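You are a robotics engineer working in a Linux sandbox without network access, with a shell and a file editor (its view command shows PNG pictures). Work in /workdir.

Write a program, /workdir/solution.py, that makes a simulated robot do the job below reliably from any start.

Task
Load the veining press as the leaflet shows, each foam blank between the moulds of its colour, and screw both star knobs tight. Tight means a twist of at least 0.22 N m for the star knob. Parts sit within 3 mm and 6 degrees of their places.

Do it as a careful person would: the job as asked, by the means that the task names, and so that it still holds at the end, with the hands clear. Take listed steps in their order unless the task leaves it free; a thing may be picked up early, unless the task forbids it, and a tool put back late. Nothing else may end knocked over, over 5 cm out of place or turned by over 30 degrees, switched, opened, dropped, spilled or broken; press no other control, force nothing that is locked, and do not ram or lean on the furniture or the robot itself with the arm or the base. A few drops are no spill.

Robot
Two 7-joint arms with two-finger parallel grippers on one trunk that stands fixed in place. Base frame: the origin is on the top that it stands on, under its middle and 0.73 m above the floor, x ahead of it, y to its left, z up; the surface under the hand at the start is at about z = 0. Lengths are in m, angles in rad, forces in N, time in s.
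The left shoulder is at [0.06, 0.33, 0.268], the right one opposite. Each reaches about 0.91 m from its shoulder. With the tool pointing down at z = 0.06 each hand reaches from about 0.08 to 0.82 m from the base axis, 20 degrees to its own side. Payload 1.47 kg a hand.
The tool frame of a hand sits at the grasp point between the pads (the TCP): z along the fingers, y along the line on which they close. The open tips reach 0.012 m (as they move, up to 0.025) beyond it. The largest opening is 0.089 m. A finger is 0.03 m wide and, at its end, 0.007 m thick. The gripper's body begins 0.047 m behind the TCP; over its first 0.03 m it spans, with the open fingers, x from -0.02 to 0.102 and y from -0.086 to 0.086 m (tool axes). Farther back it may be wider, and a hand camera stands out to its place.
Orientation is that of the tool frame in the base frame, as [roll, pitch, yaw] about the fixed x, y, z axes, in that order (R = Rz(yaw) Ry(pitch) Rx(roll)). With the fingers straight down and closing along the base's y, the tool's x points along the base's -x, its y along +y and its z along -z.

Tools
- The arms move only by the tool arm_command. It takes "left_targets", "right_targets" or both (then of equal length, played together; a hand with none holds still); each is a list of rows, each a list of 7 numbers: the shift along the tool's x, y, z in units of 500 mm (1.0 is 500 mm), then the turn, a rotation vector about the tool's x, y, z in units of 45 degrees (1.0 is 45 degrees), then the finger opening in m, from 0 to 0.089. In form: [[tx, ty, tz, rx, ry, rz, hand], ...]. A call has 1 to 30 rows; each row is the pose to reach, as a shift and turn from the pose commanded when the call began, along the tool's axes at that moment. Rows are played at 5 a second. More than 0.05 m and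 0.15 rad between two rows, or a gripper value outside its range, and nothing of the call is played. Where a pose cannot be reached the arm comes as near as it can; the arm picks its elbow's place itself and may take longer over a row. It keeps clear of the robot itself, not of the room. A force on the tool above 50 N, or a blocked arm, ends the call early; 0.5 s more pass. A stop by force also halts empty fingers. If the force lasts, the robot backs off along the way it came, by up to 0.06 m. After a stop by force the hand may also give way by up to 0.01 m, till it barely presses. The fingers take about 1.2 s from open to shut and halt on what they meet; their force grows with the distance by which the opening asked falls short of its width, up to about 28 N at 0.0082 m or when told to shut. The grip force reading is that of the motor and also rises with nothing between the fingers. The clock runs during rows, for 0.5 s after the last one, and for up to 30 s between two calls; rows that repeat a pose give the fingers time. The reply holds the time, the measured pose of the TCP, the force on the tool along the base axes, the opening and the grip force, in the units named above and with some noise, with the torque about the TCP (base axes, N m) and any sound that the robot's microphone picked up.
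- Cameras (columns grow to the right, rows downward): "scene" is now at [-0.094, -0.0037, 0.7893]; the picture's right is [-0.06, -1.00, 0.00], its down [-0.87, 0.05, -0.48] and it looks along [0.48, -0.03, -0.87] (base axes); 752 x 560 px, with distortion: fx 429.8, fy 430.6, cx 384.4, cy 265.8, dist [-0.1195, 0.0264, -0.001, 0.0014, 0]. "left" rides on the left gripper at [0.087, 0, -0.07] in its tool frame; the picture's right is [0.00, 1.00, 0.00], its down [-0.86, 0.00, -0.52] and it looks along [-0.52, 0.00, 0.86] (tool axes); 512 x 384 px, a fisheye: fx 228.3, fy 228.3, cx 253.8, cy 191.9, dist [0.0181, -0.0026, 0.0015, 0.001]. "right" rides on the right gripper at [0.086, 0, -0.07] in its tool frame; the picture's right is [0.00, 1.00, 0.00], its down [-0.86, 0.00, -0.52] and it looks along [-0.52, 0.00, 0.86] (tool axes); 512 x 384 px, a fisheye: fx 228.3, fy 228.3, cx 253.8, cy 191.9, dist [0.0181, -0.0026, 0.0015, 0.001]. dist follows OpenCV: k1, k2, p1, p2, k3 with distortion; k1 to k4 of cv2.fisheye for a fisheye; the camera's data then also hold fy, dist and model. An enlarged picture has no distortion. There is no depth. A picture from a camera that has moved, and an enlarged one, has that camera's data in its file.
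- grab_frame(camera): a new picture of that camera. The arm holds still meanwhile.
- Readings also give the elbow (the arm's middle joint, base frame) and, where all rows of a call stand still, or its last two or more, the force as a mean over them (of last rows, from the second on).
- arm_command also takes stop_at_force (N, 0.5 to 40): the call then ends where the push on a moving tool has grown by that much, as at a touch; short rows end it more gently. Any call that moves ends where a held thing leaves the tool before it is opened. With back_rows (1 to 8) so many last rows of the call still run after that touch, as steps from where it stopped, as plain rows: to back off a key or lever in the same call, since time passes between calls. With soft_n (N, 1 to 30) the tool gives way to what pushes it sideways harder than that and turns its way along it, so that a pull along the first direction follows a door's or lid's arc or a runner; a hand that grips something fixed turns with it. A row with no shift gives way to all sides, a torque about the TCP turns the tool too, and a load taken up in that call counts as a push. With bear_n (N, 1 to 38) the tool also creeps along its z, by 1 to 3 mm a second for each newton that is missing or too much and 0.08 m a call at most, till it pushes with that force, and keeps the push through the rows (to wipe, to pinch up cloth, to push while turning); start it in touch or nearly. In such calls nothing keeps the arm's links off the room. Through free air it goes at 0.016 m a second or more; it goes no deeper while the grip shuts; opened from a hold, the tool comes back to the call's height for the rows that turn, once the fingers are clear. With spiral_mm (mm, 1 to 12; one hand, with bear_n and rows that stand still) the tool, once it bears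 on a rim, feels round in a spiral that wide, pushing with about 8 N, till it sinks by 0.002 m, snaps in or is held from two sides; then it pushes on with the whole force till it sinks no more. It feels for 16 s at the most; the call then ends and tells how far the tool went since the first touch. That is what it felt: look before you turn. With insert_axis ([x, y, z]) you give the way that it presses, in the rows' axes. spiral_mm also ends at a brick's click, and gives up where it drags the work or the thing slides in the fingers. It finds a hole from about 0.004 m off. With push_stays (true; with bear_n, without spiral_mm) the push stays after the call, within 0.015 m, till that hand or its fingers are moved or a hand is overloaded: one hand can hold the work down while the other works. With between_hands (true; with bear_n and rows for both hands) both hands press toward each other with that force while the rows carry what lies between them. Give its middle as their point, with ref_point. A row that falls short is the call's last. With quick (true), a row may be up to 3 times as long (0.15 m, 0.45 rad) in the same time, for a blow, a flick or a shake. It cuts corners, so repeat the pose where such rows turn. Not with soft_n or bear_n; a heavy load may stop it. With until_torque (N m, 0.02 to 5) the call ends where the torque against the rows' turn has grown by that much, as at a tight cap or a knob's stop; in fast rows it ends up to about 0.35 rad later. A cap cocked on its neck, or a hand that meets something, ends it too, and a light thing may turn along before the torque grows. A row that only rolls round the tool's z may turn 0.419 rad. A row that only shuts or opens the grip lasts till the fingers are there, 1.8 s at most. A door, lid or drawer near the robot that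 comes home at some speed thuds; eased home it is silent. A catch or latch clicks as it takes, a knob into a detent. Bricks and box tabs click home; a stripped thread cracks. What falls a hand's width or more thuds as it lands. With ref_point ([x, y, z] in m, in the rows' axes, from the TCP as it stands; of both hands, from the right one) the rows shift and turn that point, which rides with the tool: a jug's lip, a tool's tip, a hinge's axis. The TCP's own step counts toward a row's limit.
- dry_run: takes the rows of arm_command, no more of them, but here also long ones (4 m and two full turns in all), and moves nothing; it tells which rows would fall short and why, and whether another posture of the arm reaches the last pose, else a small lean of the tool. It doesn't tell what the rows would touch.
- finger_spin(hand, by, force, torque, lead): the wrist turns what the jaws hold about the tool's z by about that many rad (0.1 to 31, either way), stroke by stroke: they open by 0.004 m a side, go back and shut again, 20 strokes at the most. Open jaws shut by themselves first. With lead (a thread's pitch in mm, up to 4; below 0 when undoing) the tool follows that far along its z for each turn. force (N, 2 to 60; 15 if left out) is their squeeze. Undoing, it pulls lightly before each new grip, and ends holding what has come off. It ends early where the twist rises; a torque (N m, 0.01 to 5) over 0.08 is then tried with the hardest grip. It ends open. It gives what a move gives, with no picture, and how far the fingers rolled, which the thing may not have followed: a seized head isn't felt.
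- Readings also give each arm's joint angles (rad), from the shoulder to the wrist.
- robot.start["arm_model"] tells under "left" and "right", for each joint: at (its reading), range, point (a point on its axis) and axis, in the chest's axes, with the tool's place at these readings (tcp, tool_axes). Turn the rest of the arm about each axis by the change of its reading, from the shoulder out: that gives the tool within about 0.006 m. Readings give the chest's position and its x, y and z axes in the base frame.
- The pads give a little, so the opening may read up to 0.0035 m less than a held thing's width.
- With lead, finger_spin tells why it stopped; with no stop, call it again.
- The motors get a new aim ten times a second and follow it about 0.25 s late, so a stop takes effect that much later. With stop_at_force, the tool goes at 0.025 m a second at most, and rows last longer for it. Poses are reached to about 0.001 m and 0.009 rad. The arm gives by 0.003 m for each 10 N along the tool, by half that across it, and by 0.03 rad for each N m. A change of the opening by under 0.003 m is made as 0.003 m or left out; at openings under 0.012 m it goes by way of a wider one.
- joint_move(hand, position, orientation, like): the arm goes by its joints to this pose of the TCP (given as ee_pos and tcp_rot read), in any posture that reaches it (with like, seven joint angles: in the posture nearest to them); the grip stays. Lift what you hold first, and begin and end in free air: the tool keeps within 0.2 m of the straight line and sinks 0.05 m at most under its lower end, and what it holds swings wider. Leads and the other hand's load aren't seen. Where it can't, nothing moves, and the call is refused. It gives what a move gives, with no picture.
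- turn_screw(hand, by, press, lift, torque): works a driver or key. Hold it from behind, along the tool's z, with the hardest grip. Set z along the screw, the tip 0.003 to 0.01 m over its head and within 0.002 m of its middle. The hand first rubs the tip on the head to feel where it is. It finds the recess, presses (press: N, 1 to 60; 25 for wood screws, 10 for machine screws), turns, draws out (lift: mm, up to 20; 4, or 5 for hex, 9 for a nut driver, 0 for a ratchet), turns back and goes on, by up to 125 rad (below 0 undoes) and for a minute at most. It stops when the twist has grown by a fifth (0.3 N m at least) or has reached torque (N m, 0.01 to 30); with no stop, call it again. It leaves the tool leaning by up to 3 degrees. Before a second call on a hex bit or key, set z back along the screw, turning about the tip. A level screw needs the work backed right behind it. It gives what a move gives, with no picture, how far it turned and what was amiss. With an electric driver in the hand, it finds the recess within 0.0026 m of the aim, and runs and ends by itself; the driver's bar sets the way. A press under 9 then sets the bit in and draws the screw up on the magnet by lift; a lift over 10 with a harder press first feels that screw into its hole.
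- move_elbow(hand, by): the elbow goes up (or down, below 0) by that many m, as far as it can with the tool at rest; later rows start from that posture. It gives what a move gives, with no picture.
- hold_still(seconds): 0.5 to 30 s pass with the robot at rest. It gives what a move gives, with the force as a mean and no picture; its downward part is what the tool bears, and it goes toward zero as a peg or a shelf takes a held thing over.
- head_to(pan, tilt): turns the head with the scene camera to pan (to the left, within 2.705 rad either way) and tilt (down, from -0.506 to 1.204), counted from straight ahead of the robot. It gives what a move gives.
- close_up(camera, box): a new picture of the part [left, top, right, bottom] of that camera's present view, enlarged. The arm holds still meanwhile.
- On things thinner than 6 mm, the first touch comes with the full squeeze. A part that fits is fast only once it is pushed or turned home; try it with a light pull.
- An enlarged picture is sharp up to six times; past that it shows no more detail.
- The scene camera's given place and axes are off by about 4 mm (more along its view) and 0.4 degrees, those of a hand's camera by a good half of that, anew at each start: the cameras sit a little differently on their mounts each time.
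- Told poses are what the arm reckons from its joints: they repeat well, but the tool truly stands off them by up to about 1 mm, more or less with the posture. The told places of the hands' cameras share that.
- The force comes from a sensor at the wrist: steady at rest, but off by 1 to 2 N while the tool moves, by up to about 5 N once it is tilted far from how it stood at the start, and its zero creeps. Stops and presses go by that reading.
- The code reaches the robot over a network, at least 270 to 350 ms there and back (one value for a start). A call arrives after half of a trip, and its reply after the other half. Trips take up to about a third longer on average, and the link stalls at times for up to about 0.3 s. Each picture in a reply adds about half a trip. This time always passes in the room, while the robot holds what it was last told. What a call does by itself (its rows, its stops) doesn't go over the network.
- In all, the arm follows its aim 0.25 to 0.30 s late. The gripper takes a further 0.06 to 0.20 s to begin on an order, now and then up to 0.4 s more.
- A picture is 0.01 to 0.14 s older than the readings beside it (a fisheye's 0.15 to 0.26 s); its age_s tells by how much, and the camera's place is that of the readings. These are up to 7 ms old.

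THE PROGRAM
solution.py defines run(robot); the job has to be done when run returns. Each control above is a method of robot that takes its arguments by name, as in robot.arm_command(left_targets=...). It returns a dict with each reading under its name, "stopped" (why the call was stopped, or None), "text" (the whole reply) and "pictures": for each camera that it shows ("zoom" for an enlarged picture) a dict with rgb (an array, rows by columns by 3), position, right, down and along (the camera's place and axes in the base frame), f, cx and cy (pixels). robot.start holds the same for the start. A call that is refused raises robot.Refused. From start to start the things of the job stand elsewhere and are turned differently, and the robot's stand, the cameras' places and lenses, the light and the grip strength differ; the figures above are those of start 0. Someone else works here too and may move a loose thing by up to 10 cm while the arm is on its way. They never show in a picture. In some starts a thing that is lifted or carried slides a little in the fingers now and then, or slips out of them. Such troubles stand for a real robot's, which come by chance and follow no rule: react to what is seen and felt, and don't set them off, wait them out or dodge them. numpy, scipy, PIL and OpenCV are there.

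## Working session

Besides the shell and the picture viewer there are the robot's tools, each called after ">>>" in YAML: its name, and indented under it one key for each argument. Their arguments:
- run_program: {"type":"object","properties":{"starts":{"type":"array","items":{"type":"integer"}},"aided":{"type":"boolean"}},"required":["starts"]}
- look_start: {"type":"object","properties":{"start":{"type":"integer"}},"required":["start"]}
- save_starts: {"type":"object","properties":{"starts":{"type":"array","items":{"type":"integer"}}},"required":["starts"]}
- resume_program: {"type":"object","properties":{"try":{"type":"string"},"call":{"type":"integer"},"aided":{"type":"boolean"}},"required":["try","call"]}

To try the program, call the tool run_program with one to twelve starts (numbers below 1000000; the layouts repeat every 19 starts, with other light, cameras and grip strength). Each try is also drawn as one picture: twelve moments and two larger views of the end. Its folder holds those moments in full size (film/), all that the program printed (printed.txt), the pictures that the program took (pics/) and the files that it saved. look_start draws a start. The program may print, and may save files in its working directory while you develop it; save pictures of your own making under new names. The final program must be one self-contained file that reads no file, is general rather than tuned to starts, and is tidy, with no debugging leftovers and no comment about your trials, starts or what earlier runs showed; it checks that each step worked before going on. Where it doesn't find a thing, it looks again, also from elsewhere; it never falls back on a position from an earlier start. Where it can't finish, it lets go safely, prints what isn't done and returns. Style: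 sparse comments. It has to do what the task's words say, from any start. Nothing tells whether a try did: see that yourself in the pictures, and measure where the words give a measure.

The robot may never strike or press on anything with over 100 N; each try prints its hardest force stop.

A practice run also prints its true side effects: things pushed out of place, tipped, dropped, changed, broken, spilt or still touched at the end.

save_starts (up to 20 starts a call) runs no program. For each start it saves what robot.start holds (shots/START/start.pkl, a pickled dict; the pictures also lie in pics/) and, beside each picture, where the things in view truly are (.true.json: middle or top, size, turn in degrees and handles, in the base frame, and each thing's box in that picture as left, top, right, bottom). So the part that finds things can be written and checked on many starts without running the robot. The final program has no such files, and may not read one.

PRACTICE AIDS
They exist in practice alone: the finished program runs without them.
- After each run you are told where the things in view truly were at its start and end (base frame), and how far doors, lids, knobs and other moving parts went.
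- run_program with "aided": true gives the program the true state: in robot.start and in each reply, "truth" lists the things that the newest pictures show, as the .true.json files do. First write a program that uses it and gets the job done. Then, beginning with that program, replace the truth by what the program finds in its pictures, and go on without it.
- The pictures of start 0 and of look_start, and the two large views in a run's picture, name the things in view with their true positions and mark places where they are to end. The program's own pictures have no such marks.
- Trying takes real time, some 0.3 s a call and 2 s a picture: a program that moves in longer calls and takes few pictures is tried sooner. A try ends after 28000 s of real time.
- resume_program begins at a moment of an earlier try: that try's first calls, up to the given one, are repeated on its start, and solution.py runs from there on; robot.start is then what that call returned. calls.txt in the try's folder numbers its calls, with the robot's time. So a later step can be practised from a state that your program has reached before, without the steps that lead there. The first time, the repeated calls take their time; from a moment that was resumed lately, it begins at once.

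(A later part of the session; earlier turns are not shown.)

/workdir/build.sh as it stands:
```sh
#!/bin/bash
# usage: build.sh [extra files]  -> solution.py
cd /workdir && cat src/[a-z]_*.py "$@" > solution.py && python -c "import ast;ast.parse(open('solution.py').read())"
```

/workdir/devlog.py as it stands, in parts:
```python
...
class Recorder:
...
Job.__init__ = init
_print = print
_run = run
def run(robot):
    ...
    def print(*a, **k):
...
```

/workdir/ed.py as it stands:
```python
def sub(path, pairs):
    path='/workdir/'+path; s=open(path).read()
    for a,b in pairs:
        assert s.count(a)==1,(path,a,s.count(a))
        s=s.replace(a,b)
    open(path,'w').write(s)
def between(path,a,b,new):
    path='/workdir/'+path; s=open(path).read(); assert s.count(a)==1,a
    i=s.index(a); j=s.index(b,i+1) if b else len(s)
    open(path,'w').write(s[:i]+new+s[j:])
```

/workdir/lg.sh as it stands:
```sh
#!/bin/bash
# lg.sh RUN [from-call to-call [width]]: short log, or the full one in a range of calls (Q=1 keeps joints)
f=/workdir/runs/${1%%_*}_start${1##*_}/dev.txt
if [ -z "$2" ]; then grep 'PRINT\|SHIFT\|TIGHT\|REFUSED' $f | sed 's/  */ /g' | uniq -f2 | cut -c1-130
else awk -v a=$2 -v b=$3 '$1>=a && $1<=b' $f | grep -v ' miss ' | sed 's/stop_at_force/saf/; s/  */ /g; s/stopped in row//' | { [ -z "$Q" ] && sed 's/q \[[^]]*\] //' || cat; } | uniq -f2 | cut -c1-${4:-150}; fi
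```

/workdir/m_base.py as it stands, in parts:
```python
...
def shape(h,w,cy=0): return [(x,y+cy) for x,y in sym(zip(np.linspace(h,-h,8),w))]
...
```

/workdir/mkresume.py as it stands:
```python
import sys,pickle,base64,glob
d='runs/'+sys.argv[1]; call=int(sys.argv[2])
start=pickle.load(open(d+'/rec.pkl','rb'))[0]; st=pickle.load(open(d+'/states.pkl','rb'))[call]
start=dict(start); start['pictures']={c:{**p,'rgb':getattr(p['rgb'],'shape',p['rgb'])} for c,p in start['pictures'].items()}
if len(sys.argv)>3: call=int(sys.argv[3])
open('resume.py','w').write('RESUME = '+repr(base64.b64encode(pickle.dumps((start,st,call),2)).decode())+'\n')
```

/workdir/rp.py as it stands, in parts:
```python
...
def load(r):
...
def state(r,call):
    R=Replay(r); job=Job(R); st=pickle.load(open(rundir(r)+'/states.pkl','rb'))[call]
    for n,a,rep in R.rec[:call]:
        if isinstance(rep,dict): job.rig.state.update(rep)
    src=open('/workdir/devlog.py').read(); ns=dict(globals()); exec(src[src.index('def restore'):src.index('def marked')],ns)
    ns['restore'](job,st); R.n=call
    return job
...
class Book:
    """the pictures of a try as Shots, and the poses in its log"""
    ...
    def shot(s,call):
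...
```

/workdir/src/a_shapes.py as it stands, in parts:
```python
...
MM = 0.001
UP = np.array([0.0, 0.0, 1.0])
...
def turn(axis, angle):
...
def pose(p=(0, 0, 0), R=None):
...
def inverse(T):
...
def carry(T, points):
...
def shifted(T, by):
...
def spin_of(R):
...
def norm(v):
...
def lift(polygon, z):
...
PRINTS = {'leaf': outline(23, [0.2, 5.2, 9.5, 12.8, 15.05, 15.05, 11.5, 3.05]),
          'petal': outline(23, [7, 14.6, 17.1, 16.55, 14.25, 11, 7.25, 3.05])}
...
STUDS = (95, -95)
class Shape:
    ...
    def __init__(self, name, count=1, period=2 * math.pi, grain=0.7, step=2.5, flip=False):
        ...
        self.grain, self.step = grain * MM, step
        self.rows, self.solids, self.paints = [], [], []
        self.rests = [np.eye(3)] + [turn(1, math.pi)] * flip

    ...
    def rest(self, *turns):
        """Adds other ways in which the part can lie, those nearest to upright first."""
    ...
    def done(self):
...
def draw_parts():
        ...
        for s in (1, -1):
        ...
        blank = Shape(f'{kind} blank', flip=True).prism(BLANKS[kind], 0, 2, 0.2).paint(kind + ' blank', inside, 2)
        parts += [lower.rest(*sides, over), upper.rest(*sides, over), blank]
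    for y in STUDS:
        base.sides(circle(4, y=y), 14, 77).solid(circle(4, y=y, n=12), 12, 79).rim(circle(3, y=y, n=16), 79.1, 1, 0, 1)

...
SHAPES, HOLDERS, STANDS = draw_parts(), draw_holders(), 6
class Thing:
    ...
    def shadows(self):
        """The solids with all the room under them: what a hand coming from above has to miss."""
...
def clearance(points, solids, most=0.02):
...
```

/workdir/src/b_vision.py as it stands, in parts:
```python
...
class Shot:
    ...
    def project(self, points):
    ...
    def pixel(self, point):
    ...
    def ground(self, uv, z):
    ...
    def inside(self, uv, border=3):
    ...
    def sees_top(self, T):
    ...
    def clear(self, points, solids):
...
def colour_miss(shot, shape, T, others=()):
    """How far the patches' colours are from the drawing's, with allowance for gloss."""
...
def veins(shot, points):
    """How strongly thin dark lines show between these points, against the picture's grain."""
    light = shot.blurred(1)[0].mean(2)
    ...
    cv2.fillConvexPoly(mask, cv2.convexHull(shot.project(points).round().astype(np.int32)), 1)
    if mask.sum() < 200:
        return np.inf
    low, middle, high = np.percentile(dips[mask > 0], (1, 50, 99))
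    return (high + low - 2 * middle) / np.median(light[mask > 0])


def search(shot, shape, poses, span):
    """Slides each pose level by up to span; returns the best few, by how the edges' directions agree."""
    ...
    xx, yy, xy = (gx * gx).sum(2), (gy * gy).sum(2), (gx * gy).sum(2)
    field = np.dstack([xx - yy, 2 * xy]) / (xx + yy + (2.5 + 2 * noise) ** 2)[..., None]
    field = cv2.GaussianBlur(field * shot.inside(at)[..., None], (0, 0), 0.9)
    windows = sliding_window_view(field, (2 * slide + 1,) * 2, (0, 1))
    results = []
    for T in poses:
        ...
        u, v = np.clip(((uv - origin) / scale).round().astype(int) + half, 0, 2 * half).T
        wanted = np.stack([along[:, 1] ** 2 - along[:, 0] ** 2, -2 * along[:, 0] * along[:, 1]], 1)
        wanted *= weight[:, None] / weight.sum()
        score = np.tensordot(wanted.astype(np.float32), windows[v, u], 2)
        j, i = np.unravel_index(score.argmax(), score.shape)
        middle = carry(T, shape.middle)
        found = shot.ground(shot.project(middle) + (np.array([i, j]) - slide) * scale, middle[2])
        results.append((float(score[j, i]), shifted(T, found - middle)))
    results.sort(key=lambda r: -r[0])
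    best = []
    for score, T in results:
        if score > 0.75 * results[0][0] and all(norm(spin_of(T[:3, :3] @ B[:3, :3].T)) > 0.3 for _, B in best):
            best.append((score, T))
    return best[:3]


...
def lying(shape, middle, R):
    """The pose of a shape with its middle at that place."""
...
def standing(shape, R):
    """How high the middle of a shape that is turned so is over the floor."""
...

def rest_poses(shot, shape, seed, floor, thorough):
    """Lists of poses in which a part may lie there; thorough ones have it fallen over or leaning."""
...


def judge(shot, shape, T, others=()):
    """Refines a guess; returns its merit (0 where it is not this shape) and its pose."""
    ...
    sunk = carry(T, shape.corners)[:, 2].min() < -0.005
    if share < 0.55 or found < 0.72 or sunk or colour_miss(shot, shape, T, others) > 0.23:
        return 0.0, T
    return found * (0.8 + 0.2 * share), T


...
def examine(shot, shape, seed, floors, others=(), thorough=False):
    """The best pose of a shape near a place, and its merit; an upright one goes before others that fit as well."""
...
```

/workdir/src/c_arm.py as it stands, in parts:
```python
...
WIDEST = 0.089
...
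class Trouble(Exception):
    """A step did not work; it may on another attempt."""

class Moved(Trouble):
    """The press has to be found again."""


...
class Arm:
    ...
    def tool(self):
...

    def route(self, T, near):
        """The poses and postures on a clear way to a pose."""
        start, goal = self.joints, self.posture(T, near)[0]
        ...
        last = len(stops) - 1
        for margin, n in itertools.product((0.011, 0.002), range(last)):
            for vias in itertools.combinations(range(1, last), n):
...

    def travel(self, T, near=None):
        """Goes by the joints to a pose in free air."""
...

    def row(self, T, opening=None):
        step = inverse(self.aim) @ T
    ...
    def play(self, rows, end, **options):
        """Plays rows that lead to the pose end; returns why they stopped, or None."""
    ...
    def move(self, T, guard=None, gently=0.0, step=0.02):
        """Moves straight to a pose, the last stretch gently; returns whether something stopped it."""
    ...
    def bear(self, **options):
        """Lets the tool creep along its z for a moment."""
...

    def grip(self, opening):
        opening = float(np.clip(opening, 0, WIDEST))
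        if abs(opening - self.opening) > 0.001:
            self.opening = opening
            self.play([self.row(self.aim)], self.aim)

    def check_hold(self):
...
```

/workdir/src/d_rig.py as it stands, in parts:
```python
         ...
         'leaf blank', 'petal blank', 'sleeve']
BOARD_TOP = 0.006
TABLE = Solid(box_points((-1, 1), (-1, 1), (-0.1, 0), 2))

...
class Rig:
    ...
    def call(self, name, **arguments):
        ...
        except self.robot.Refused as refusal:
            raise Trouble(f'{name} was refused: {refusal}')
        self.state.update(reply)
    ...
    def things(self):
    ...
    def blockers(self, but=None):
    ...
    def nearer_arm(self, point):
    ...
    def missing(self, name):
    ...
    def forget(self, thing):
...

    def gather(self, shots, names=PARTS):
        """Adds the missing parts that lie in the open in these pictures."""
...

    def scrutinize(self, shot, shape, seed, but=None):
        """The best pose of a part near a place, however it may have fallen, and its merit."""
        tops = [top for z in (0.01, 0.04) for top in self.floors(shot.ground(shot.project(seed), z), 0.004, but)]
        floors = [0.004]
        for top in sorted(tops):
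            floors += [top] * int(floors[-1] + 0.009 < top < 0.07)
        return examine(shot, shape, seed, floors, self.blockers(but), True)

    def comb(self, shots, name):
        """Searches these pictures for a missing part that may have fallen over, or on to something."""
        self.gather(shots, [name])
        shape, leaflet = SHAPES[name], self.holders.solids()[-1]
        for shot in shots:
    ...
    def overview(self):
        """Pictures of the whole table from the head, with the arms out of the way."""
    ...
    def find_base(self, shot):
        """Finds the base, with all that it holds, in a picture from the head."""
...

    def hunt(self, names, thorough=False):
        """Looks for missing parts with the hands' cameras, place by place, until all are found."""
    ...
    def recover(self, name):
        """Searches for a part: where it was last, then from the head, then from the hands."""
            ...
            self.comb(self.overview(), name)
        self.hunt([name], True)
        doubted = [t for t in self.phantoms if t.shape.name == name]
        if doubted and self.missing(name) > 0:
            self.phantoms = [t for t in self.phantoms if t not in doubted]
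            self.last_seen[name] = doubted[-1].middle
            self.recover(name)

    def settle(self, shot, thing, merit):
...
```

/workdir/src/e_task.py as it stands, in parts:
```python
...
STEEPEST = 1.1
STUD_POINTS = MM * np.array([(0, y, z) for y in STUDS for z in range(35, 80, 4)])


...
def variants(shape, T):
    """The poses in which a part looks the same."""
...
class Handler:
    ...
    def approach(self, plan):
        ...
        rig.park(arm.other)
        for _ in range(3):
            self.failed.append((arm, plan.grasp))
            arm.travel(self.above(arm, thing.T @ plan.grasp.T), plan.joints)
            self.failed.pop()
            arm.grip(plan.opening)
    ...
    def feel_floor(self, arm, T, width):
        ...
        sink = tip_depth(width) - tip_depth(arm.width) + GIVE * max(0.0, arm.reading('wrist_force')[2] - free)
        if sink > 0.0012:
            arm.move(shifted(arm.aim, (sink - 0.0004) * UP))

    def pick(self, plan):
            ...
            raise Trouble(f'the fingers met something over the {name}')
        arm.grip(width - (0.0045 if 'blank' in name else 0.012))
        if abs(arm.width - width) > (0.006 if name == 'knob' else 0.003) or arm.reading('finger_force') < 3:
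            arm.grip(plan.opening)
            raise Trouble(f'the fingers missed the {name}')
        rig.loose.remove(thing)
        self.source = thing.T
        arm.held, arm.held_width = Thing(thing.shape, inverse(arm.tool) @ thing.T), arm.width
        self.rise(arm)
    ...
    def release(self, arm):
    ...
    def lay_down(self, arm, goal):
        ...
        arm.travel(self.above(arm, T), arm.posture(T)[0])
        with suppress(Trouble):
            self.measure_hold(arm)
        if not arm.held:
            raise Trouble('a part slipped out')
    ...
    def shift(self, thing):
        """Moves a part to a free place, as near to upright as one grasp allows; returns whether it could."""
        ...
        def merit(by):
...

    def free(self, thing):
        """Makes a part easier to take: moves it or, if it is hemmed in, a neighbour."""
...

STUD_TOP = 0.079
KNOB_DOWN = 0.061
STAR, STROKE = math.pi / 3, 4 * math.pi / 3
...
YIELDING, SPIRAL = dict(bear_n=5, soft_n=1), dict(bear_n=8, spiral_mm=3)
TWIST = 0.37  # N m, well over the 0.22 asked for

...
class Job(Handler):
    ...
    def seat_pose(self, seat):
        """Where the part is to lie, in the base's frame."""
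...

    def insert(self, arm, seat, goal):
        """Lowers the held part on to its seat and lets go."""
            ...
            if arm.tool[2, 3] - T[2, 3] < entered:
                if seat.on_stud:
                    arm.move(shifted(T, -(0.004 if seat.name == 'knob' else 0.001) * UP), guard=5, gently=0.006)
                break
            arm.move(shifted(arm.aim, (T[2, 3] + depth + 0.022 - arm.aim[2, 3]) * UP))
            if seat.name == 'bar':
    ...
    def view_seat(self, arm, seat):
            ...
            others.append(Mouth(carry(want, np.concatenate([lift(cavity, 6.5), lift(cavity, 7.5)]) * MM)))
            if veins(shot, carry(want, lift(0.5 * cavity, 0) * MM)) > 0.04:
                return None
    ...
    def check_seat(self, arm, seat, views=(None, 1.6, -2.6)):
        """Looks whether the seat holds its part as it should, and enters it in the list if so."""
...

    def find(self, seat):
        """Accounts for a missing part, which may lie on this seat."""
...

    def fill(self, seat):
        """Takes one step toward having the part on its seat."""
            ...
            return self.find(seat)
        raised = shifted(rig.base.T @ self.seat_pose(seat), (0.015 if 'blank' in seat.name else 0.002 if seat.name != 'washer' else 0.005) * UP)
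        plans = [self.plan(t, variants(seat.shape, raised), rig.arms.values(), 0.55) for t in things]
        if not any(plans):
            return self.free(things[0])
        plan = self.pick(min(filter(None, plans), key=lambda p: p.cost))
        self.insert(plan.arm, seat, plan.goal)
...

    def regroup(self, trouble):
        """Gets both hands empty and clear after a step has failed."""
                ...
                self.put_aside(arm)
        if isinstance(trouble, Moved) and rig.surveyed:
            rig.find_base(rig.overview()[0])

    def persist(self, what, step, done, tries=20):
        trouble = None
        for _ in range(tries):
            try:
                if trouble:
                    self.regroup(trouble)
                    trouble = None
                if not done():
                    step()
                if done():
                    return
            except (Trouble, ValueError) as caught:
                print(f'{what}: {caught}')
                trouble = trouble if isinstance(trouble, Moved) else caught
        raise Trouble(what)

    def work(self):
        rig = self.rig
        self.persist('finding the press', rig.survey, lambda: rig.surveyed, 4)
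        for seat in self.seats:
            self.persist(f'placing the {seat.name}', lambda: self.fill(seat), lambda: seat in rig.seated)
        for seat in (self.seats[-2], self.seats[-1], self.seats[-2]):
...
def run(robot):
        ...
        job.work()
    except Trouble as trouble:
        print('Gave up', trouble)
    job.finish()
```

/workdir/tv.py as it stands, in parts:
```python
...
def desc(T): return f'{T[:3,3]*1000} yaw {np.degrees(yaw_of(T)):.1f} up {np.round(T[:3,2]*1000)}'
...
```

```bash
cd /workdir && grep -h REFUSED runs/01[2-9]*/dev.txt | sed 's/  */ /g' | cut -d' ' -f4- | sort | uniq -c; Q=1 ./lg.sh 019_44 297 304 170 | grep -v MARK; python - <<'E'
import pickle,numpy as np
np.set_printoptions(precision=2,suppress=True)
s,rec=pickle.load(open('/workdir/runs/019_start44/rec.pkl','rb'))
for c in (301,302,303): print(c,rec[c-1][0],{k:np.array(v) for k,v in rec[c-1][1].items() if k!='hand'})
E
```

```text
     73 REFUSED joint_move it found no way there; nothing moved
 297 583.9 . arm_c l 1 [401.3 548. 126. ] q [-0.74 0.29 0.05 1.97 0.2 1.37 0.34] F [0.4, -0.8, 0.4] Mz -0.06 w 0.0319 0.0 
 298 589.9 . arm_c l 12 {'saf': 3} [401. 548.2 29.1] q [-0.72 0.47 0.04 2.02 0.22 1.14 0.3 ] F [0.2, -0.9, 1.2] Mz -0.05 w 0.0319 0.3  12 (left hand): the force on the to
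 299 591.7 . arm_c l 1 [401.1 548.4 29.5] q [-0.72 0.47 0.04 2.02 0.22 1.14 0.3 ] F [0.2, -0.4, 1.7] Mz -0.04 w 0.0167 28.6 
 300 594.3 . arm_c l 8 [400.5 547. 141.7] q [-0.72 0.27 0.03 1.96 0.21 1.41 0.34] F [0.2, -1.0, 0.4] Mz -0.05 w 0.0167 28.2 
 300 594.3 picked sleeve left cost 10.41 lean 0.52 open 0.032 hold [-24.86 -0.01 38.27] r[ -1.62 2099.79 6.17]
 301 594.3 REFUSED joint_move it found no way there; nothing moved
 301 594.3 PRINT placing the sleeve: joint_move was refused: it found no way there; nothing moved
 302 594.3 REFUSED joint_move it found no way there; nothing moved
 303 598.4 . joint l [491.8 557.9 141.5] q [-0.48 0.59 -0.02 1.45 0.02 1.62 0.02] F [0.6, -0.6, 0.7] Mz -0.08 w 0.0167 27.4 
 304 598.4 hold 0.88 [ 25.72 1.5 -39.32] r[ -0.53 -1040.93 19.22]
301 joint_move {'position': array([0.47, 0.57, 0.15]), 'like': array([-1.31,  0.8 ,  0.65,  1.49,  0.31,  1.69, -2.3 ]), 'orientation': array([ 3.13, -1.04, -1.56])}
302 joint_move {'position': array([0.47, 0.57, 0.15]), 'like': array([-1.31,  0.8 ,  0.65,  1.49,  0.31,  1.69, -2.3 ]), 'orientation': array([ 3.13, -1.04, -1.56])}
303 joint_move {'position': array([0.49, 0.56, 0.14]), 'like': array([-0.49,  0.59, -0.  ,  1.46,  0.02,  1.62,  0.02]), 'orientation': array([3.14, 0.53, 0.52])}
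```

```bash
cd /workdir && grep -c REFUSED runs/01[2-9]*/dev.txt | grep -v ':0'; for r in 016_26 019_38 019_49; do ./lg.sh $r | head -12 | cut -c1-110; done
```

```text
runs/012_start12/dev.txt:14
runs/012_start2/dev.txt:12
runs/012_start4/dev.txt:14
runs/012_start5/dev.txt:14
runs/012_start8/dev.txt:14
runs/019_start44/dev.txt:2
runs/019_start49/dev.txt:3
 304 533.9 PRINT placing the knob: the fingers missed the knob
 306 538.3 PRINT placing the knob: there is no clear way
 309 541.1 PRINT placing the knob: the knob is not where it was
 340 597.6 PRINT placing the knob: the press base is not where it was
 344 602.3 PRINT placing the knob: the press base is not in sight
 389 602.3 PRINT Gave up placing the knob
 389 602.3 PRINT Not done: placing the knob, tightening a knob, tightening a knob
 82 163.6 PRINT placing the leaf blank: the leaf blank slipped out
 95 187.0 SHIFT DROP leaf blank 0.96 [ -6. 42. 132.]
 96 188.5 PRINT placing the leaf blank: the leaf blank slipped out
 102 196.2 SHIFT leaf blank False
 114 233.0 SHIFT drag leaf blank True
 117 240.8 SHIFT leaf blank False
 129 272.3 SHIFT drag leaf blank True
 144 305.8 PRINT placing the leaf blank: the fingers missed the leaf blank
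 178 364.9 SHIFT DROP petal blank 0.94 [ 15. -23. 133.]
 179 366.4 PRINT placing the petal blank: the petal blank slipped out
 193 387.5 PRINT placing the petal blank: the fingers missed the petal blank
 231 458.2 SHIFT DROP upper leaf mould 0.4 [-17. 181. 153.]
 66 137.2 SHIFT DROP lower petal mould 0.48 [ 79. 167. 142.]
 67 138.6 PRINT placing the lower petal mould: the lower petal mould slipped out
 77 154.7 PRINT placing the lower petal mould: the fingers missed the lower petal mould
 81 158.4 PRINT placing the lower petal mould: the lower petal mould is not where it was
 132 241.8 PRINT placing the petal blank: the petal blank is not where it was
 141 262.7 SHIFT DROP petal blank 0.48 [ 72. 63. 137.]
 142 264.2 PRINT placing the petal blank: the petal blank slipped out
 223 393.6 SHIFT DROP sleeve 1.0 [ -0. 94. 146.]
 224 395.0 PRINT placing the sleeve: the sleeve slipped out
 266 484.1 SHIFT DROP sleeve 0.66 [ 73. -70. 152.]
 267 485.8 PRINT placing the sleeve: the sleeve slipped out
 278 505.2 REFUSED joint_move it found no way there; nothing moved
```

```bash
cd /workdir && Q=1 ./lg.sh 019_49 275 284 150 | grep -v 'MARK\|gather\|scrut'; python - <<'E'
import pickle,numpy as np
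np.set_printoptions(precision=2,suppress=True)
s,rec=pickle.load(open('/workdir/runs/019_start49/rec.pkl','rb'))
for c,(n,k,r) in enumerate(rec):
    if isinstance(r,str): print(c+1,n,{a:np.array(v) for a,v in k.items() if a!='hand'})
E
./lg.sh 019_49 70 78 170 | grep -v 'MARK\|gather'
```

```text
 275 501.5 . arm_c r 9 {'saf': 5} [ 399.6 -107.1 39.7] q [ 0.58 0.22 -0.2 2.42 0.9 0.74 0.8 ] F [-0.1, -0.8, -0.4] Mz -0.02 w 0.022 0.1 
 276 502.9 . arm_c r 1 [ 399.8 -107. 40. ] q [ 0.58 0.22 -0.2 2.42 0.9 0.74 0.8 ] F [0.1, -0.7, -0.2] Mz -0.02 w 0.0164 27.2 
 277 505.2 . arm_c r 7 [ 399.8 -106.5 146.4] q [ 0.57 -0.06 -0.22 2.4 0.64 0.94 1.09] F [0.1, -0.8, -0.6] Mz -0.03 w 0.0164 28.2 
 277 505.2 picked sleeve right cost 15.68 lean 0.52 open 0.023 hold [14.65 -0.36 20.44] r[-1576.2 -3.39 2712.52]
 278 505.2 REFUSED joint_move it found no way there; nothing moved
 278 505.2 PRINT placing the sleeve: joint_move was refused: it found no way there; nothing moved
 279 505.2 REFUSED joint_move it found no way there; nothing moved
 280 508.1 . joint r [ 400.2 -106.6 247. ] q [ 0.54 -0.21 -0.21 2.27 0.52 1.18 1.28] F [0.2, -1.0, -0.5] Mz -0.03 w 0.0164 28.1 
 281 510.8 . joint r [ 523.8 -420.5 146.2] q [-0.13 0.52 -0.03 1.57 -0.07 1.57 -0.14] F [0.0, -1.2, -0.4] Mz -0.08 w 0.0164 27.6 
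 282 510.8 hold 0.88 [-14.02 -0.62 -21.39] r[2715.8 16.12 1577.05]
 283 512.4 . arm_c r 1 [ 524.4 -417.9 131.1] q [-0.12 0.53 -0.03 1.58 -0.07 1.54 -0.12] F [0.2, -0.6, -0.5] Mz -0.05 w 0.0164 27.8 
 284 518.6 . arm_c r 13 {'saf': 4} [ 524. -418.3 34. ] q [-0.13 0.68 -0.03 1.65 -0.07 1.33 -0.1 ] F [-0.3, -0.8, -0.1] Mz -0.05 w 0.0164 28.2  13 (rig
278 joint_move {'position': array([0.4 , 0.3 , 0.14]), 'like': array([ 0.68,  0.82,  0.24,  1.4 ,  1.13,  0.93, -2.  ]), 'orientation': array([-3.14, -1.05,  2.09])}
279 joint_move {'position': array([0.4 , 0.3 , 0.14]), 'like': array([ 0.68,  0.82,  0.24,  1.4 ,  1.13,  0.93, -2.  ]), 'orientation': array([-3.14, -1.05,  2.09])}
295 joint_move {'position': array([0.42, 0.3 , 0.14]), 'like': array([ 0.63,  0.88,  0.31,  1.31,  1.03,  0.93, -1.95]), 'orientation': array([ 3.13, -1.05,  2.11])}
 70 143.4 . joint l [421.3 157.7 134.5] F [-0.3, 0.3, 0.7] Mz 0.01 w 0.066 0.1 
 71 144.6 . arm_c l 1 [421.3 157.8 134.3] F [-0.2, 0.0, 0.8] Mz 0.0 w 0.072 0.0 
 73 144.6 inspect lower petal mould True [414.07 161.67 12.32] r[ 246.99 150.09 1061.57]
 74 147.1 . arm_c l 1 [420.8 157.9 119. ] F [-0.3, 0.5, 0.4] Mz 0.02 w 0.0724 0.1 
 75 151.8 . arm_c l 8 {'saf': 5} [420.5 158.4 40. ] F [-0.2, 0.4, 0.8] Mz 0.02 w 0.072 0.1 
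 76 153.2 . arm_c l 1 [420.5 158.3 40.1] F [-0.1, 0.4, 0.8] Mz 0.01 w 0.046 0.0 
 77 154.7 . arm_c l 1 [420.4 157.4 40. ] F [-0.3, 0.5, 0.4] Mz 0.0 w 0.072 0.1 
 77 154.7 PRINT placing the lower petal mould: the fingers missed the lower petal mould
 78 156.8 . arm_c l 6 [421.3 157.8 133.7] F [-0.2, 0.7, 0.6] Mz 0.03 w 0.072 0.1 
```

```bash
cd /workdir && for r in 019_start38 019_start49 016_start19 016_start20 016_start22 016_start25 016_start26 016_start27 016_start28 016_start29 016_start32 016_start34 016_start36 016_start37; do grep -B3 -i 'above 50\|over 50\|above its\|blocked\|too high\|N, above\| N ' runs/$r/dev.txt | grep -v miss | sed 's/q \[[^]]*\] //; s/  */ /g; s/stopped in row//' | cut -c1-175 | sed "s/^/${r:9} /"; done | head -24
```

```text
38  191 384.6 . arm_c l 1 [412.9 -13.9 34. ] F [0.2, -0.4, 0.0] Mz 0.02 w 0.0408 0.0 
38  192 386.0 . arm_c l 1 [412.9 -14.8 35.5] F [-0.3, -1.0, 3.2] Mz 0.04 w 0.0281 0.2  1 (left hand): the force on the tool passed its limit at 50 N (the readings are from after 
49  138 256.8 . arm_c l 12 {'stop_at_force': 3} [431.6 155.4 33.2] F [0.0, 0.1, 0.6] Mz 0.01 w 0.042 0.0  12 (left hand): the force on the tool changed by as much as was asked; t
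49  139 258.2 . arm_c l 1 [430.9 156.7 34. ] F [-0.3, 0.2, 0.7] Mz 0.0 w 0.0328 10.4  1 (left hand): the force on the tool passed its limit at 50 N (the readings are from after t
25  281 502.0 . arm_c r 12 {'stop_at_force': 3} [312.5 -80. 30.1] F [-0.3, -0.8, 3.8] Mz -0.02 w 0.0376 1.0 
25  282 503.6 . arm_c r 1 [312.2 -79.6 31.1] F [0.8, 0.7, 1.6] Mz -0.02 w 0.0236 28.1  1 (right hand): the force on the tool passed its limit at 50 N (the readings are from after
29  232 430.9 hold 1.0 [ -0.34 0.54 -18.21] r[ -0.13 -2.15 -2613.19]
29  233 432.6 . arm_c r 1 [ 470. -175.3 122.2] F [-0.9, -0.1, -0.3] Mz 0.0 w 0.0219 26.0 
29  234 437.5 . arm_c r 13 {'stop_at_force': 4} [ 470. -176.2 32.9] F [-0.3, 1.2, -0.5] Mz 0.01 w 0.0219 26.2  7 (right hand): the force on the tool passed its limit at 50 N (the
```

```bash
cd /workdir && rm -rf src_v2 && cp -r src src_v2 && python - <<'E'
from ed import *
# --- shapes: where the light lines of a print are, or must not be
sub('src/a_shapes.py',[
("""        self.rows, self.solids, self.paints = [], [], []
""","""        self.rows, self.solids, self.paints, self.core = [], [], [], None
"""),
("""        parts += [lower.rest(*sides, over), upper.rest(*sides, over), blank]
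""","""        upper.core, blank.core = (lift(0.55 * PRINTS[kind], z) * MM for z in (19, 2))
        parts += [lower.rest(*sides, over), upper.rest(*sides, over), blank]
""")])
sub('src/b_vision.py',[
('''    """How strongly thin dark lines show between these points, against the picture's grain."""''',
 '''    """How strongly thin dark lines show between these points; below 0 for light ones."""'''),
("""    if mask.sum() < 200:
        return np.inf
""","""    if mask.sum() < 200:
        return np.nan
"""),
("""def search(shot, shape, poses, span):""",'''def misprinted(shot, shape, T, others):
    """Whether the light lines of a print show on a blank, or fail to show on an upper mould."""
    if shape.core is None or not shot.sees_top(T):
        return False
    core = carry(T, shape.core)
    if not shot.clear(core, shot.blockers + list(others)).all():
        return False
    lines = veins(shot, core)
    return lines < -0.04 if 'blank' in shape.name else lines > -0.04 and shot.pixel(core[0]) < 0.4 * MM


def search(shot, shape, poses, span):'''),
("""    if share < 0.55 or found < 0.72 or sunk or colour_miss(shot, shape, T, others) > 0.23:
        return 0.0, T
""","""    if share < 0.55 or found < 0.72 or sunk:
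        return 0.0, T
    if colour_miss(shot, shape, T, others) > 0.23 or misprinted(shot, shape, T, others):
        return 0.0, T
""")])
between('src/b_vision.py','def rest_poses(','def judge(','''def attitudes(shape, thorough):
    """Lists of the ways up that a part may have: its rests first; thorough ones have it leaning in any way."""
    rests = [R for R in shape.rests if (R[2, 2] > -0.5 if shape.flip else thorough or R[2, 2] > 0.5)]
    yield from ([R] for R in rests)
    step = 0.18 if shape.radius > 0.1 else math.pi / 9
    steps = 2 if shape.radius > 0.1 else 3 if 'blank' in shape.name else 4 if shape.flip else 8
    for leans in np.split(step * np.arange(1, steps + 1), (2, 6)) if thorough else ():
        counts = [max(1, round(1.2 * shape.period * math.sin(lean) / step)) for lean in leans]
        if counts:
            yield [turn(1, lean) @ turn(2, shape.period * k / n) for lean, n in zip(leans, counts) for k in range(n)]


def rest_poses(shot, shape, seed, floor, thorough):
    """Lists of poses in which a part may lie there."""
    for ways in attitudes(shape, thorough):
        period = shape.period if abs(ways[0][2, 2]) > 0.999 else 2 * math.pi
        n = max(1, math.ceil(period * shape.radius / (4.5 * shape.grain)))
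        middles = [shot.ground(shot.project(seed), floor + standing(shape, R)) for R in ways]
        yield [lying(shape, middle, turn(2, period * (k / n - 0.5)) @ R)
               for middle, R in zip(middles, ways) for k in range(n)]


''')
sub('src/e_task.py',[("""            if veins(shot, carry(want, lift(0.5 * cavity, 0) * MM)) > 0.04:""","""            if not veins(shot, carry(want, lift(0.5 * cavity, 0) * MM)) < 0.04:""")])
E
cat > t.py <<'E'
from rp import *
for n,s in SHAPES.items():
    print(n,[len(w) for w in attitudes(s,True)],end='; ')
print()
job=state('019_50',148); rig=job.rig; b=Book('019_50'); sh=SHAPES['upper leaf mould']
for c in (151,154,155,161,170):
    s=b.shot(c); t0=time.process_time()
    seed=s.ground(s.project(np.array([.255,.143,.04])),.018)
    m,T=rig.scrutinize(s,sh,seed); print(c,round(m,2),T is not None and desc(T),round(time.process_time()-t0,1))
E
python t.py
```

```text
base [1, 22]; lower leaf mould [1, 1, 1, 1, 1, 1, 21, 80, 21]; upper leaf mould [1, 1, 1, 1, 1, 1, 21, 80, 21]; leaf blank [1, 21, 19]; lower petal mould [1, 1, 1, 1, 1, 1, 21, 80, 21]; upper petal mould [1, 1, 1, 1, 1, 1, 21, 80, 21]; petal blank [1, 21, 19]; sleeve [1, 1, 2, 2]; washer [1, 2, 2]; bar [1, 11]; knob [1, 1, 1, 3, 14, 3]; board [1, 11]; 
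151 0.0 False 24.4
154 0.83 [277.91 143.85  43.78] yaw -45.4 up [-748. -558.  360.] 22.5
155 0.0 False 13.2
161 0.0 False 17.6
170 0.89 [277.06 140.97  45.58] yaw -45.2 up [-745. -564.  355.] 10.5
```

```bash
cd /workdir && cat > t.py <<'E'
from rp import *
import cProfile,pstats
job=state('019_50',148); rig=job.rig; b=Book('019_50'); sh=SHAPES['upper leaf mould']
s=b.shot(151); seed=s.ground(s.project(np.array([.277,.141,.045])),.018)
p=cProfile.Profile(); p.enable(); m,T=rig.scrutinize(s,sh,seed); p.disable(); print(m,T is not None and desc(T))
st=pstats.Stats(p); 
for (f,l,n),(cc,nc,tt,ct,_) in sorted(st.stats.items(),key=lambda x:-x[1][3])[:13]: print(n,nc,round(tt,1),round(ct,1))
E
python t.py
```

```text
0.6982387285400286 [274.78 151.73  44.47] yaw -154.7 up [-786. -583.  207.]
scrutinize 1 0.0 17.1
examine 1 0.0 17.1
search 18 4.4 16.7
tensordot 19968 1.7 5.7
<method 'reshape' of 'numpy.ndarray' objects> 59961 3.7 3.7
facing 19989 0.9 2.0
directions 19989 0.2 1.1
project 60714 0.9 0.9
<built-in method builtins.all> 681 0.0 0.7
<genexpr> 7775 0.0 0.7
spin_of 7094 0.2 0.6
<method 'reduce' of 'numpy.ufunc' objects> 120834 0.6 0.6
ground 20226 0.4 0.5
```

```bash
cd /workdir && python - <<'E'
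from ed import *
sub('src/b_vision.py',[
("""    field = np.dstack([xx - yy, 2 * xy]) / (xx + yy + (2.5 + 2 * noise) ** 2)[..., None]
    field = cv2.GaussianBlur(field * shot.inside(at)[..., None], (0, 0), 0.9)
    windows = sliding_window_view(field, (2 * slide + 1,) * 2, (0, 1))
""","""    gain = shot.inside(at) / (xx + yy + (2.5 + 2 * noise) ** 2)
    fields = [cv2.GaussianBlur((gain * part).astype(np.float32), (0, 0), 0.9) for part in (yy - xx, -2 * xy)]
    windows = [sliding_window_view(field, (2 * slide + 1,) * 2) for field in fields]
"""),
("""        wanted = np.stack([along[:, 1] ** 2 - along[:, 0] ** 2, -2 * along[:, 0] * along[:, 1]], 1)
        wanted *= weight[:, None] / weight.sum()
        score = np.tensordot(wanted.astype(np.float32), windows[v, u], 2)
        j, i = np.unravel_index(score.argmax(), score.shape)
        middle = carry(T, shape.middle)
        found = shot.ground(shot.project(middle) + (np.array([i, j]) - slide) * scale, middle[2])
        results.append((float(score[j, i]), shifted(T, found - middle)))
    results.sort(key=lambda r: -r[0])
    best = []
    for score, T in results:
        if score > 0.75 * results[0][0] and all(norm(spin_of(T[:3, :3] @ B[:3, :3].T)) > 0.3 for _, B in best):
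            best.append((score, T))
    return best[:3]
""","""        wanted = np.array([along[:, 0] ** 2 - along[:, 1] ** 2, 2 * along.prod(1)]) * weight / weight.sum()
        score = sum(w @ window[v, u].reshape(len(u), -1) for w, window in zip(wanted.astype(np.float32), windows))
        results.append((float(score.max()), divmod(score.argmax(), 2 * slide + 1)[::-1], T))
    results.sort(key=lambda r: -r[0])
    best = []
    for score, step, T in results:
        if len(best) == 3 or score < 0.75 * results[0][0]:
            break
        if all(norm(spin_of(T[:3, :3] @ B[:3, :3].T)) > 0.3 for _, B in best):
            middle = carry(T, shape.middle)
            found = shot.ground(shot.project(middle) + (np.array(step) - slide) * scale, middle[2])
            best.append((score, shifted(T, found - middle)))
    return best
""")])
E
python t.py
```

```text
0.6982387795542901 [274.78 151.73  44.47] yaw -154.7 up [-786. -583.  207.]
scrutinize 1 0.0 9.9
examine 1 0.0 9.9
search 18 0.9 9.4
<built-in method builtins.sum> 19968 0.2 3.7
<genexpr> 59904 3.5 3.5
facing 19989 1.0 2.2
directions 19989 0.2 1.2
<method 'reduce' of 'numpy.ufunc' objects> 125843 0.7 0.7
project 40800 0.6 0.7
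<method 'sum' of 'numpy.ndarray' objects> 60413 0.1 0.5
_wrapfunc 40232 0.1 0.5
clip 20018 0.1 0.5
_sum 60413 0.0 0.5
```

```bash
cd /workdir && python - <<'E'
from ed import *
sub('src/c_arm.py',[
('''    def route(self, T, near):
        """The poses and postures on a clear way to a pose."""''','''    def route(self, T, near, fewest):
        """The poses and postures on a clear way to a pose, with no fewer stops than that."""'''),
("itertools.product((0.011, 0.002), range(last)):","itertools.product((0.011, 0.002), range(fewest, last)):"),
('''class Moved(Trouble):''','''class Declined(Trouble):
    """The robot refused a call."""


class Moved(Trouble):'''),
('''    def grip(self, opening):
        opening = float(np.clip(opening, 0, WIDEST))
        if abs(opening - self.opening) > 0.001:
            self.opening = opening
            self.play([self.row(self.aim)], self.aim)
''','''    def grip(self, opening, step=WIDEST):
        opening = float(np.clip(opening, 0, WIDEST))
        if abs(opening - self.opening) > 0.001:
            openings = np.linspace(self.opening, opening, max(1, int(abs(opening - self.opening) / step)) + 1)
            self.opening = opening
            self.play([self.row(self.aim, each) for each in openings[1:]], self.aim)
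''')])
between('src/c_arm.py','    def travel(','    def row(','''    def travel(self, T, near=None, detours=0):
        """Goes by the joints to a pose in free air."""
        for V, q in self.route(T, near, detours):
            try:
                reply = self.rig.call('joint_move', hand=self.name, position=V[:3, 3].tolist(), like=q.tolist(),
                                      orientation=Rotation.from_matrix(V[:3, :3]).as_euler('xyz').tolist())
            except Declined:
                return self.travel(T, near, detours + 1)
            self.aim = self.tool
            self.check_hold()
            if reply['stopped'] or norm(self.aim[:3, 3] - V[:3, 3]) > 0.006:
                raise Trouble(f'the {self.name} arm did not arrive')

''')
sub('src/d_rig.py',[
("raise Trouble(f'{name} was refused: {refusal}')","raise Declined(f'{name} was refused: {refusal}')"),
])
E
grep -n "def floors" -A6 src/d_rig.py | head -3
```

```text
89:    def floors(self, point, margin=0.0, but=None):
90-        """The heights of the tops under a point, or within a margin of it."""
91-        solids = self.board.solids() + self.holders.solids()[:STANDS] + self.blockers(but)
```

```bash
cd /workdir && python - <<'E'
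from ed import *
sub('src/c_arm.py',[("""            except Declined:
                return self.travel""","""            except Declined:
                if detours == 2:
                    raise
                return self.travel""")])
between('src/d_rig.py','    def scrutinize(','    def comb(','''    def scrutinize(self, shot, shape, seed, but=None):
        """The best pose of a part near a place, however it may have fallen, and its merit."""
        low, middle, high = (shot.ground(shot.project(seed), z) for z in (0.01, 0.04, 0.08))
        tops = [top for point in (low, middle) for top in self.floors(point, 0.004, but) if top < 0.07]
        if shape.period < 4 and norm(carry(self.base.T, STUD_POINTS) - high).min() < shape.radius + 0.01:
            tops += [BOARD_TOP + THREAD_END, BOARD_TOP + STUD_TOP]
        floors = [0.004]
        for top in sorted(tops):
            floors += [top] * int(top > floors[-1] + 0.009)
        return examine(shot, shape, seed, floors, self.blockers(but), True)

''')
sub('src/d_rig.py',[
("""    def hunt(self, names""",'''    def relocate_base(self):
        """Follows the base where it has moved; it is left where it was as long as something hides it."""
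        known = self.base
        with suppress(Moved):
            self.find_base(self.overview()[0])
        if norm(self.base.points - known.points).max() < 0.005:
            self.base = known

    def hunt(self, names'''),
("""        self.hunt([name], True)
        doubted = [t for t in self.phantoms if t.shape.name == name]
        if doubted and self.missing(name) > 0:
            self.phantoms = [t for t in self.phantoms if t not in doubted]
            self.last_seen[name] = doubted[-1].middle
            self.recover(name)
""","""        self.hunt([name], True)
"""),
("""    def gather(self, shots""",'''    def reconsider(self, shape):
        """Allows again for the places where a part was looked for in vain."""
        self.phantoms = [t for t in self.phantoms if t.shape is not shape]

    def gather(self, shots'''),
("""BOARD_TOP = 0.006
""","""BOARD_TOP, STUD_TOP, THREAD_END = 0.006, 0.079, 0.055
STUD_POINTS = MM * np.array([(0, y, z) for y in STUDS for z in range(35, 80, 4)])
""")])
sub('src/e_task.py',[
("""STUD_POINTS = MM * np.array([(0, y, z) for y in STUDS for z in range(35, 80, 4)])
""",""),("STUD_TOP = 0.079\n",""),
("""        if sink > 0.0012:
            arm.move(shifted(arm.aim, (sink - 0.0004) * UP))
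""","""        if sink > 0.0007:
            arm.move(shifted(arm.aim, (sink - 0.0004) * UP))
"""),
("""        arm.grip(width - (0.0045 if 'blank' in name else 0.012))
""","""        arm.grip(width - (0.0045 if 'blank' in name else 0.012), 0.003 if low or scant else WIDEST)
"""),
("""        rig.loose.remove(thing)
        self.source""","""        rig.loose.remove(thing)
        rig.reconsider(thing.shape)
        self.source"""),
("""                if seat.on_stud:
                    arm.move(shifted(T, -(0.004 if seat.name == 'knob' else 0.001) * UP), guard=5, gently=0.006)
                break
""","""                if seat.on_stud:
                    self.slide_down(arm, seat, T)
                break
"""),
("""    def insert(self, arm, seat, goal):""",'''    def slide_down(self, arm, seat, T):
        """Takes a part down its stud to the tool pose T; it may catch where the thread ends."""
        end = T[2, 3] - (0.004 if seat.name == 'knob' else 0.001)
        for way in (YIELDING, dict(SPIRAL, spiral_mm=1.5), None):
            arm.move(shifted(T, (end - T[2, 3]) * UP), guard=5, gently=0.006)
            if not way or seat.T[2, 3] > THREAD_END or arm.tool[2, 3] < end + 0.008:
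                return
            arm.bear(**way)
            T = arm.aim

    def insert(self, arm, seat, goal):'''),
("""            return self.free(things[0])
""","""            return self.free(things[0], goals)
"""),
("""        raised = shifted(rig.base.T @ self.seat_pose(seat), (0.015 if 'blank' in seat.name else 0.002 if seat.name != 'washer' else 0.005) * UP)
        plans = [self.plan(t, variants(seat.shape, raised), rig.arms.values(), 0.55) for t in things]
""","""        drop = 0.015 if 'blank' in seat.name else 0.005 if seat.name == 'washer' else 0.002
        goals = variants(seat.shape, shifted(rig.base.T @ self.seat_pose(seat), drop * UP))
        plans = [self.plan(t, goals, rig.arms.values(), 0.55) for t in things]
"""),
("""        if isinstance(trouble, Moved) and rig.surveyed:
            rig.find_base(rig.overview()[0])
""","""        if doubt_base and rig.surveyed:
            rig.relocate_base()
"""),
("def regroup(self, trouble):","def regroup(self, doubt_base=False):"),
])
between('src/e_task.py','    def free(self','# ----','''    def hinders(self, neighbour, thing, goals):
        self.rig.loose.remove(neighbour)
        plan = self.plan(thing, goals, self.rig.arms.values(), STEEPEST)
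        self.rig.loose.append(neighbour)
        return plan is not None

    def free(self, thing, goals):
        """Makes a part easier to take: moves it or, if it is hemmed in, a neighbour."""
        gaps = {t: clearance(thing.points, t.shadows(), 0.06) for t in self.rig.loose if t is not thing}
        near = sorted((t for t in gaps if gaps[t] < 0.06), key=gaps.get)
        ways = [(self.shift, t) for t in [thing] + [t for t in near if self.hinders(t, thing, goals)]]
        ways += [(way, t) for t in [thing] + near for way in (self.shift, self.drag) if (way, t) not in ways]
        for way, t in sorted(ways, key=lambda option: self.tried.count((option[0], option[1].shape)) // 2):
            self.tried.append((way, t.shape))
            if way(t):
                return
            self.tried.pop()
        self.rig.forget(thing)
        raise Trouble(f'the {thing.shape.name} cannot be taken')


''')
between('src/e_task.py','    def find(self','    def fill(','''    def landed(self, seat, place, views):
        """Whether a missing part lies on its seat; lying amiss there, it may hide the base."""
        try:
            return self.check_seat(self.rig.nearer_arm(place), seat, views)
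        except Moved:
            self.rig.relocate_base()
            return False

    def find(self, seat):
        """Accounts for a missing part, which may lie on this seat or under another part."""
        rig = self.rig
        place = carry(rig.base.T, seat.T[:3, 3])
        if norm((rig.last_seen.get(seat.name, place + 1) - place)[:2]) < 0.03 and self.landed(seat, place, (0,)):
            return
        rig.recover(seat.name)
        there = [t for t in rig.loose if t.shape is seat.shape and norm(t.T[:3, 3] - place) < 0.006]
        if there or rig.missing(seat.name) > 0:
            rig.loose = [t for t in rig.loose if t not in there]
            if self.landed(seat, place, (0, 1.6)):
                return
            rig.loose += there
        if rig.missing(seat.name) > 0:
            lids = [t for t in rig.loose if t.shape.radius > 1.3 * seat.shape.radius and t.middle[2] > 0.017]
            if not any(self.shift(t) for t in sorted(lids, key=lambda t: -t.shape.radius)):
                rig.reconsider(seat.shape)
                raise Trouble(f'the {seat.name} is nowhere to be seen')

''')
between('src/e_task.py','    def persist(','    def work(','''    def persist(self, what, step, done, tries=20):
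        """Repeats a step until it is done, within so many tries and a limit of time."""
        troubled = doubt_base = False
        deadline = self.rig.state['time_s'] + PATIENCE
        for attempt in range(1, tries + 1):
            try:
                if troubled:
                    self.regroup(doubt_base)
                    troubled = doubt_base = False
                if not done():
                    step()
                if done():
                    return
            except (Trouble, ValueError) as trouble:
                print(f'{what}: {trouble}')
                troubled, doubt_base = True, doubt_base or isinstance(trouble, Moved) or attempt % 5 == 0
            if self.rig.state['time_s'] > deadline:
                break
        raise Trouble(what)

''')
sub('src/e_task.py',[("TWIST = 0.37","PATIENCE = 1500  # s for one step\nTWIST = 0.37"),
("""        with suppress(Trouble):
            self.regroup(None)
""","""        for _ in range(3):
            with suppress(Trouble):
                self.regroup()
"""),
("""    except Trouble as trouble:
        print('Gave up', trouble)
""","""    except Exception as trouble:
        print('Gave up', trouble)
""")])
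sub('devlog.py',[("_print = print\n","""_work = Job.work
def work(self):
    try: _work(self)
    except Trouble: raise
    except Exception: _print(traceback.format_exc()[-1200:]); raise
Job.work = work
_print = print
""")])
E
python mkresume.py 019_start44 322; ./build.sh devlog.py resume.py; grep MARK runs/019_start44/dev.txt | sed 's/  */ /g' | awk '$1>300 && $1<350'
```

```text
 301 594.3 MARK regroup 
 308 610.3 MARK fill sleeve
 322 644.0 MARK fill sleeve
 348 689.7 MARK regroup 
 348 689.7 MARK fill sleeve
```

```bash
cd /workdir && cat > x1.py <<'E'
def work(self):
    rig=self.rig; arm=rig.arms['left']; seat=self.seats[7]
    t=[t for t in rig.loose if t.shape.name=='sleeve'][0]; rig.loose.remove(t)
    arm.aim=arm.tool; arm.opening=0.006; arm.held_width=arm.width
    arm.held=Thing(t.shape,inverse(arm.tool)@pose((.3323,.0037,.0613)))
    T=shifted(arm.aim,(0.0583-arm.aim[2,3])*UP)
    self.slide_down(arm,seat,T); self.release(arm); self.check_seat(arm,seat)
Job.work=work
Job.finish=lambda s:None
E
python mkresume.py 019_start44 322 338; ./build.sh devlog.py resume.py x1.py
```

```text
(no output)
```

>>> resume_program:
  try: "019_start44"
  call: 338

```text
start 44: the program ran to its end; ended at 678 s after 1 calls; force stops 0; side effects: press sleeve is still touched; picture: runs/020_start44/film.png
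truly, at the start (base frame, m): lower leaf mould middle [0.289, 0.455, 0.015], turned -90.0 degrees; leaf blank middle [0.289, 0.29, 0.017], turned -90.0 degrees; upper leaf mould middle [0.294, 0.379, 0.016], turned -23.0 degrees; stop sleeve middle [0.353, -0.13, 0.022], turned 79.0 degrees; thick washer middle [0.289, -0.155, 0.017], turned -90.0 degrees; lower petal mould middle [0.408, 0.447, 0.015], turned 17.0 degrees; petal blank middle [0.389, 0.29, 0.017], turned -90.0 degrees; upper petal mould middle [0.389, 0.37, 0.016], turned -90.0 degrees; stop sleeve middle [0.23, 0.206, 0.022], turned -150.0 degrees; thick washer middle [0.389, -0.155, 0.017], turned -90.0 degrees; press bar middle [0.223, 0.009, 0.012], turned -84.0 degrees; star knob middle [0.289, -0.24, 0.016], turned -90.0 degrees; star knob middle [0.389, -0.24, 0.016], turned -90.0 degrees; press leaflet middle [0.639, 0.1, 0.133], turned -90.0 degrees; press base middle [0.334, 0.1, 0.046], turned -90.0 degrees; press project board middle [0.374, 0.1, 0.009], turned -90.0 degrees
truly, at the end (base frame, m): lower leaf mould middle [0.334, 0.137, 0.027], turned -89.0 degrees; leaf blank middle [0.334, 0.137, 0.03], turned -88.0 degrees; upper leaf mould middle [0.334, 0.137, 0.04], turned -89.0 degrees; stop sleeve middle [0.335, 0.006, 0.078], turned 22.0 degrees; thick washer middle [0.289, -0.155, 0.017], turned -90.0 degrees; lower petal mould middle [0.335, 0.063, 0.027], turned -90.0 degrees; petal blank middle [0.336, 0.063, 0.03], turned -90.0 degrees; upper petal mould middle [0.335, 0.063, 0.041], turned -90.0 degrees; stop sleeve middle [0.334, 0.195, 0.034], turned 56.0 degrees; thick washer middle [0.389, -0.155, 0.017], turned -90.0 degrees; press bar middle [0.223, 0.009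, 0.012], turned -84.0 degrees; star knob middle [0.289, -0.24, 0.016], turned -90.0 degrees; star knob middle [0.389, -0.24, 0.016], turned -90.0 degrees; press base middle [0.334, 0.1, 0.046], turned -90.0 degrees; press project board middle [0.374, 0.1, 0.009], turned -90.0 degrees; press leaflet middle [0.639, 0.1, 0.133], turned -90.0 degrees
Gave up the sleeve slipped out
calls 339 time 678.2 cpu 0
```

```bash
cd /workdir && ./lg.sh 020_44 330 400 220; cat runs/020_start44/calls.txt | tail -2 | cut -c1-300
```

```text
 339 678.2 . arm_c l 9 {'saf': 5} [336.2 5.2 119.3] F [0.1, -0.2, 1.4] Mz 0.0 w 0.0061 0.2  2 (left hand): the force on the tool changed by as much as was asked; the commanded pose now li
 339 678.2 PRINT Gave up the sleeve slipped out
338 676.2 s arm_command
339 678.2 s arm_command
```

>>> resume_program:
  try: "019_start44"
  call: 336

```text
start 44: the program ran to its end; ended at 696 s after 9 calls; force stops 0; side effects: none; picture: runs/021_start44/film.png
truly, at the start (base frame, m): lower leaf mould middle [0.289, 0.455, 0.015], turned -90.0 degrees; leaf blank middle [0.289, 0.29, 0.017], turned -90.0 degrees; upper leaf mould middle [0.294, 0.379, 0.016], turned -23.0 degrees; stop sleeve middle [0.353, -0.13, 0.022], turned 79.0 degrees; thick washer middle [0.289, -0.155, 0.017], turned -90.0 degrees; lower petal mould middle [0.408, 0.447, 0.015], turned 17.0 degrees; petal blank middle [0.389, 0.29, 0.017], turned -90.0 degrees; upper petal mould middle [0.389, 0.37, 0.016], turned -90.0 degrees; stop sleeve middle [0.23, 0.206, 0.022], turned -150.0 degrees; thick washer middle [0.389, -0.155, 0.017], turned -90.0 degrees; press bar middle [0.223, 0.009, 0.012], turned -84.0 degrees; star knob middle [0.289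, -0.24, 0.016], turned -90.0 degrees; star knob middle [0.389, -0.24, 0.016], turned -90.0 degrees; press leaflet middle [0.639, 0.1, 0.133], turned -90.0 degrees; press base middle [0.334, 0.1, 0.046], turned -90.0 degrees; press project board middle [0.374, 0.1, 0.009], turned -90.0 degrees
truly, at the end (base frame, m): lower leaf mould middle [0.334, 0.137, 0.027], turned -89.0 degrees; leaf blank middle [0.334, 0.137, 0.03], turned -88.0 degrees; upper leaf mould middle [0.334, 0.137, 0.041], turned -89.0 degrees; stop sleeve middle [0.334, 0.005, 0.034], turned 21.0 degrees; thick washer middle [0.289, -0.155, 0.017], turned -90.0 degrees; lower petal mould middle [0.335, 0.063, 0.027], turned -90.0 degrees; petal blank middle [0.336, 0.063, 0.03], turned -90.0 degrees; upper petal mould middle [0.335, 0.063, 0.041], turned -90.0 degrees; stop sleeve middle [0.334, 0.195, 0.034], turned 56.0 degrees; thick washer middle [0.389, -0.155, 0.017], turned -90.0 degrees; press bar middle [0.223, 0.009, 0.012], turned -84.0 degrees; star knob middle [0.289, -0.24, 0.016], turned -90.0 degrees; star knob middle [0.389, -0.24, 0.016], turned -90.0 degrees; press base middle [0.334, 0.1, 0.046], turned -90.0 degrees; press project board middle [0.374, 0.1, 0.009], turned -90.0 degrees; press leaflet middle [0.639, 0.1, 0.133], turned -90.0 degrees
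calls 347 time 695.1 cpu 1
```

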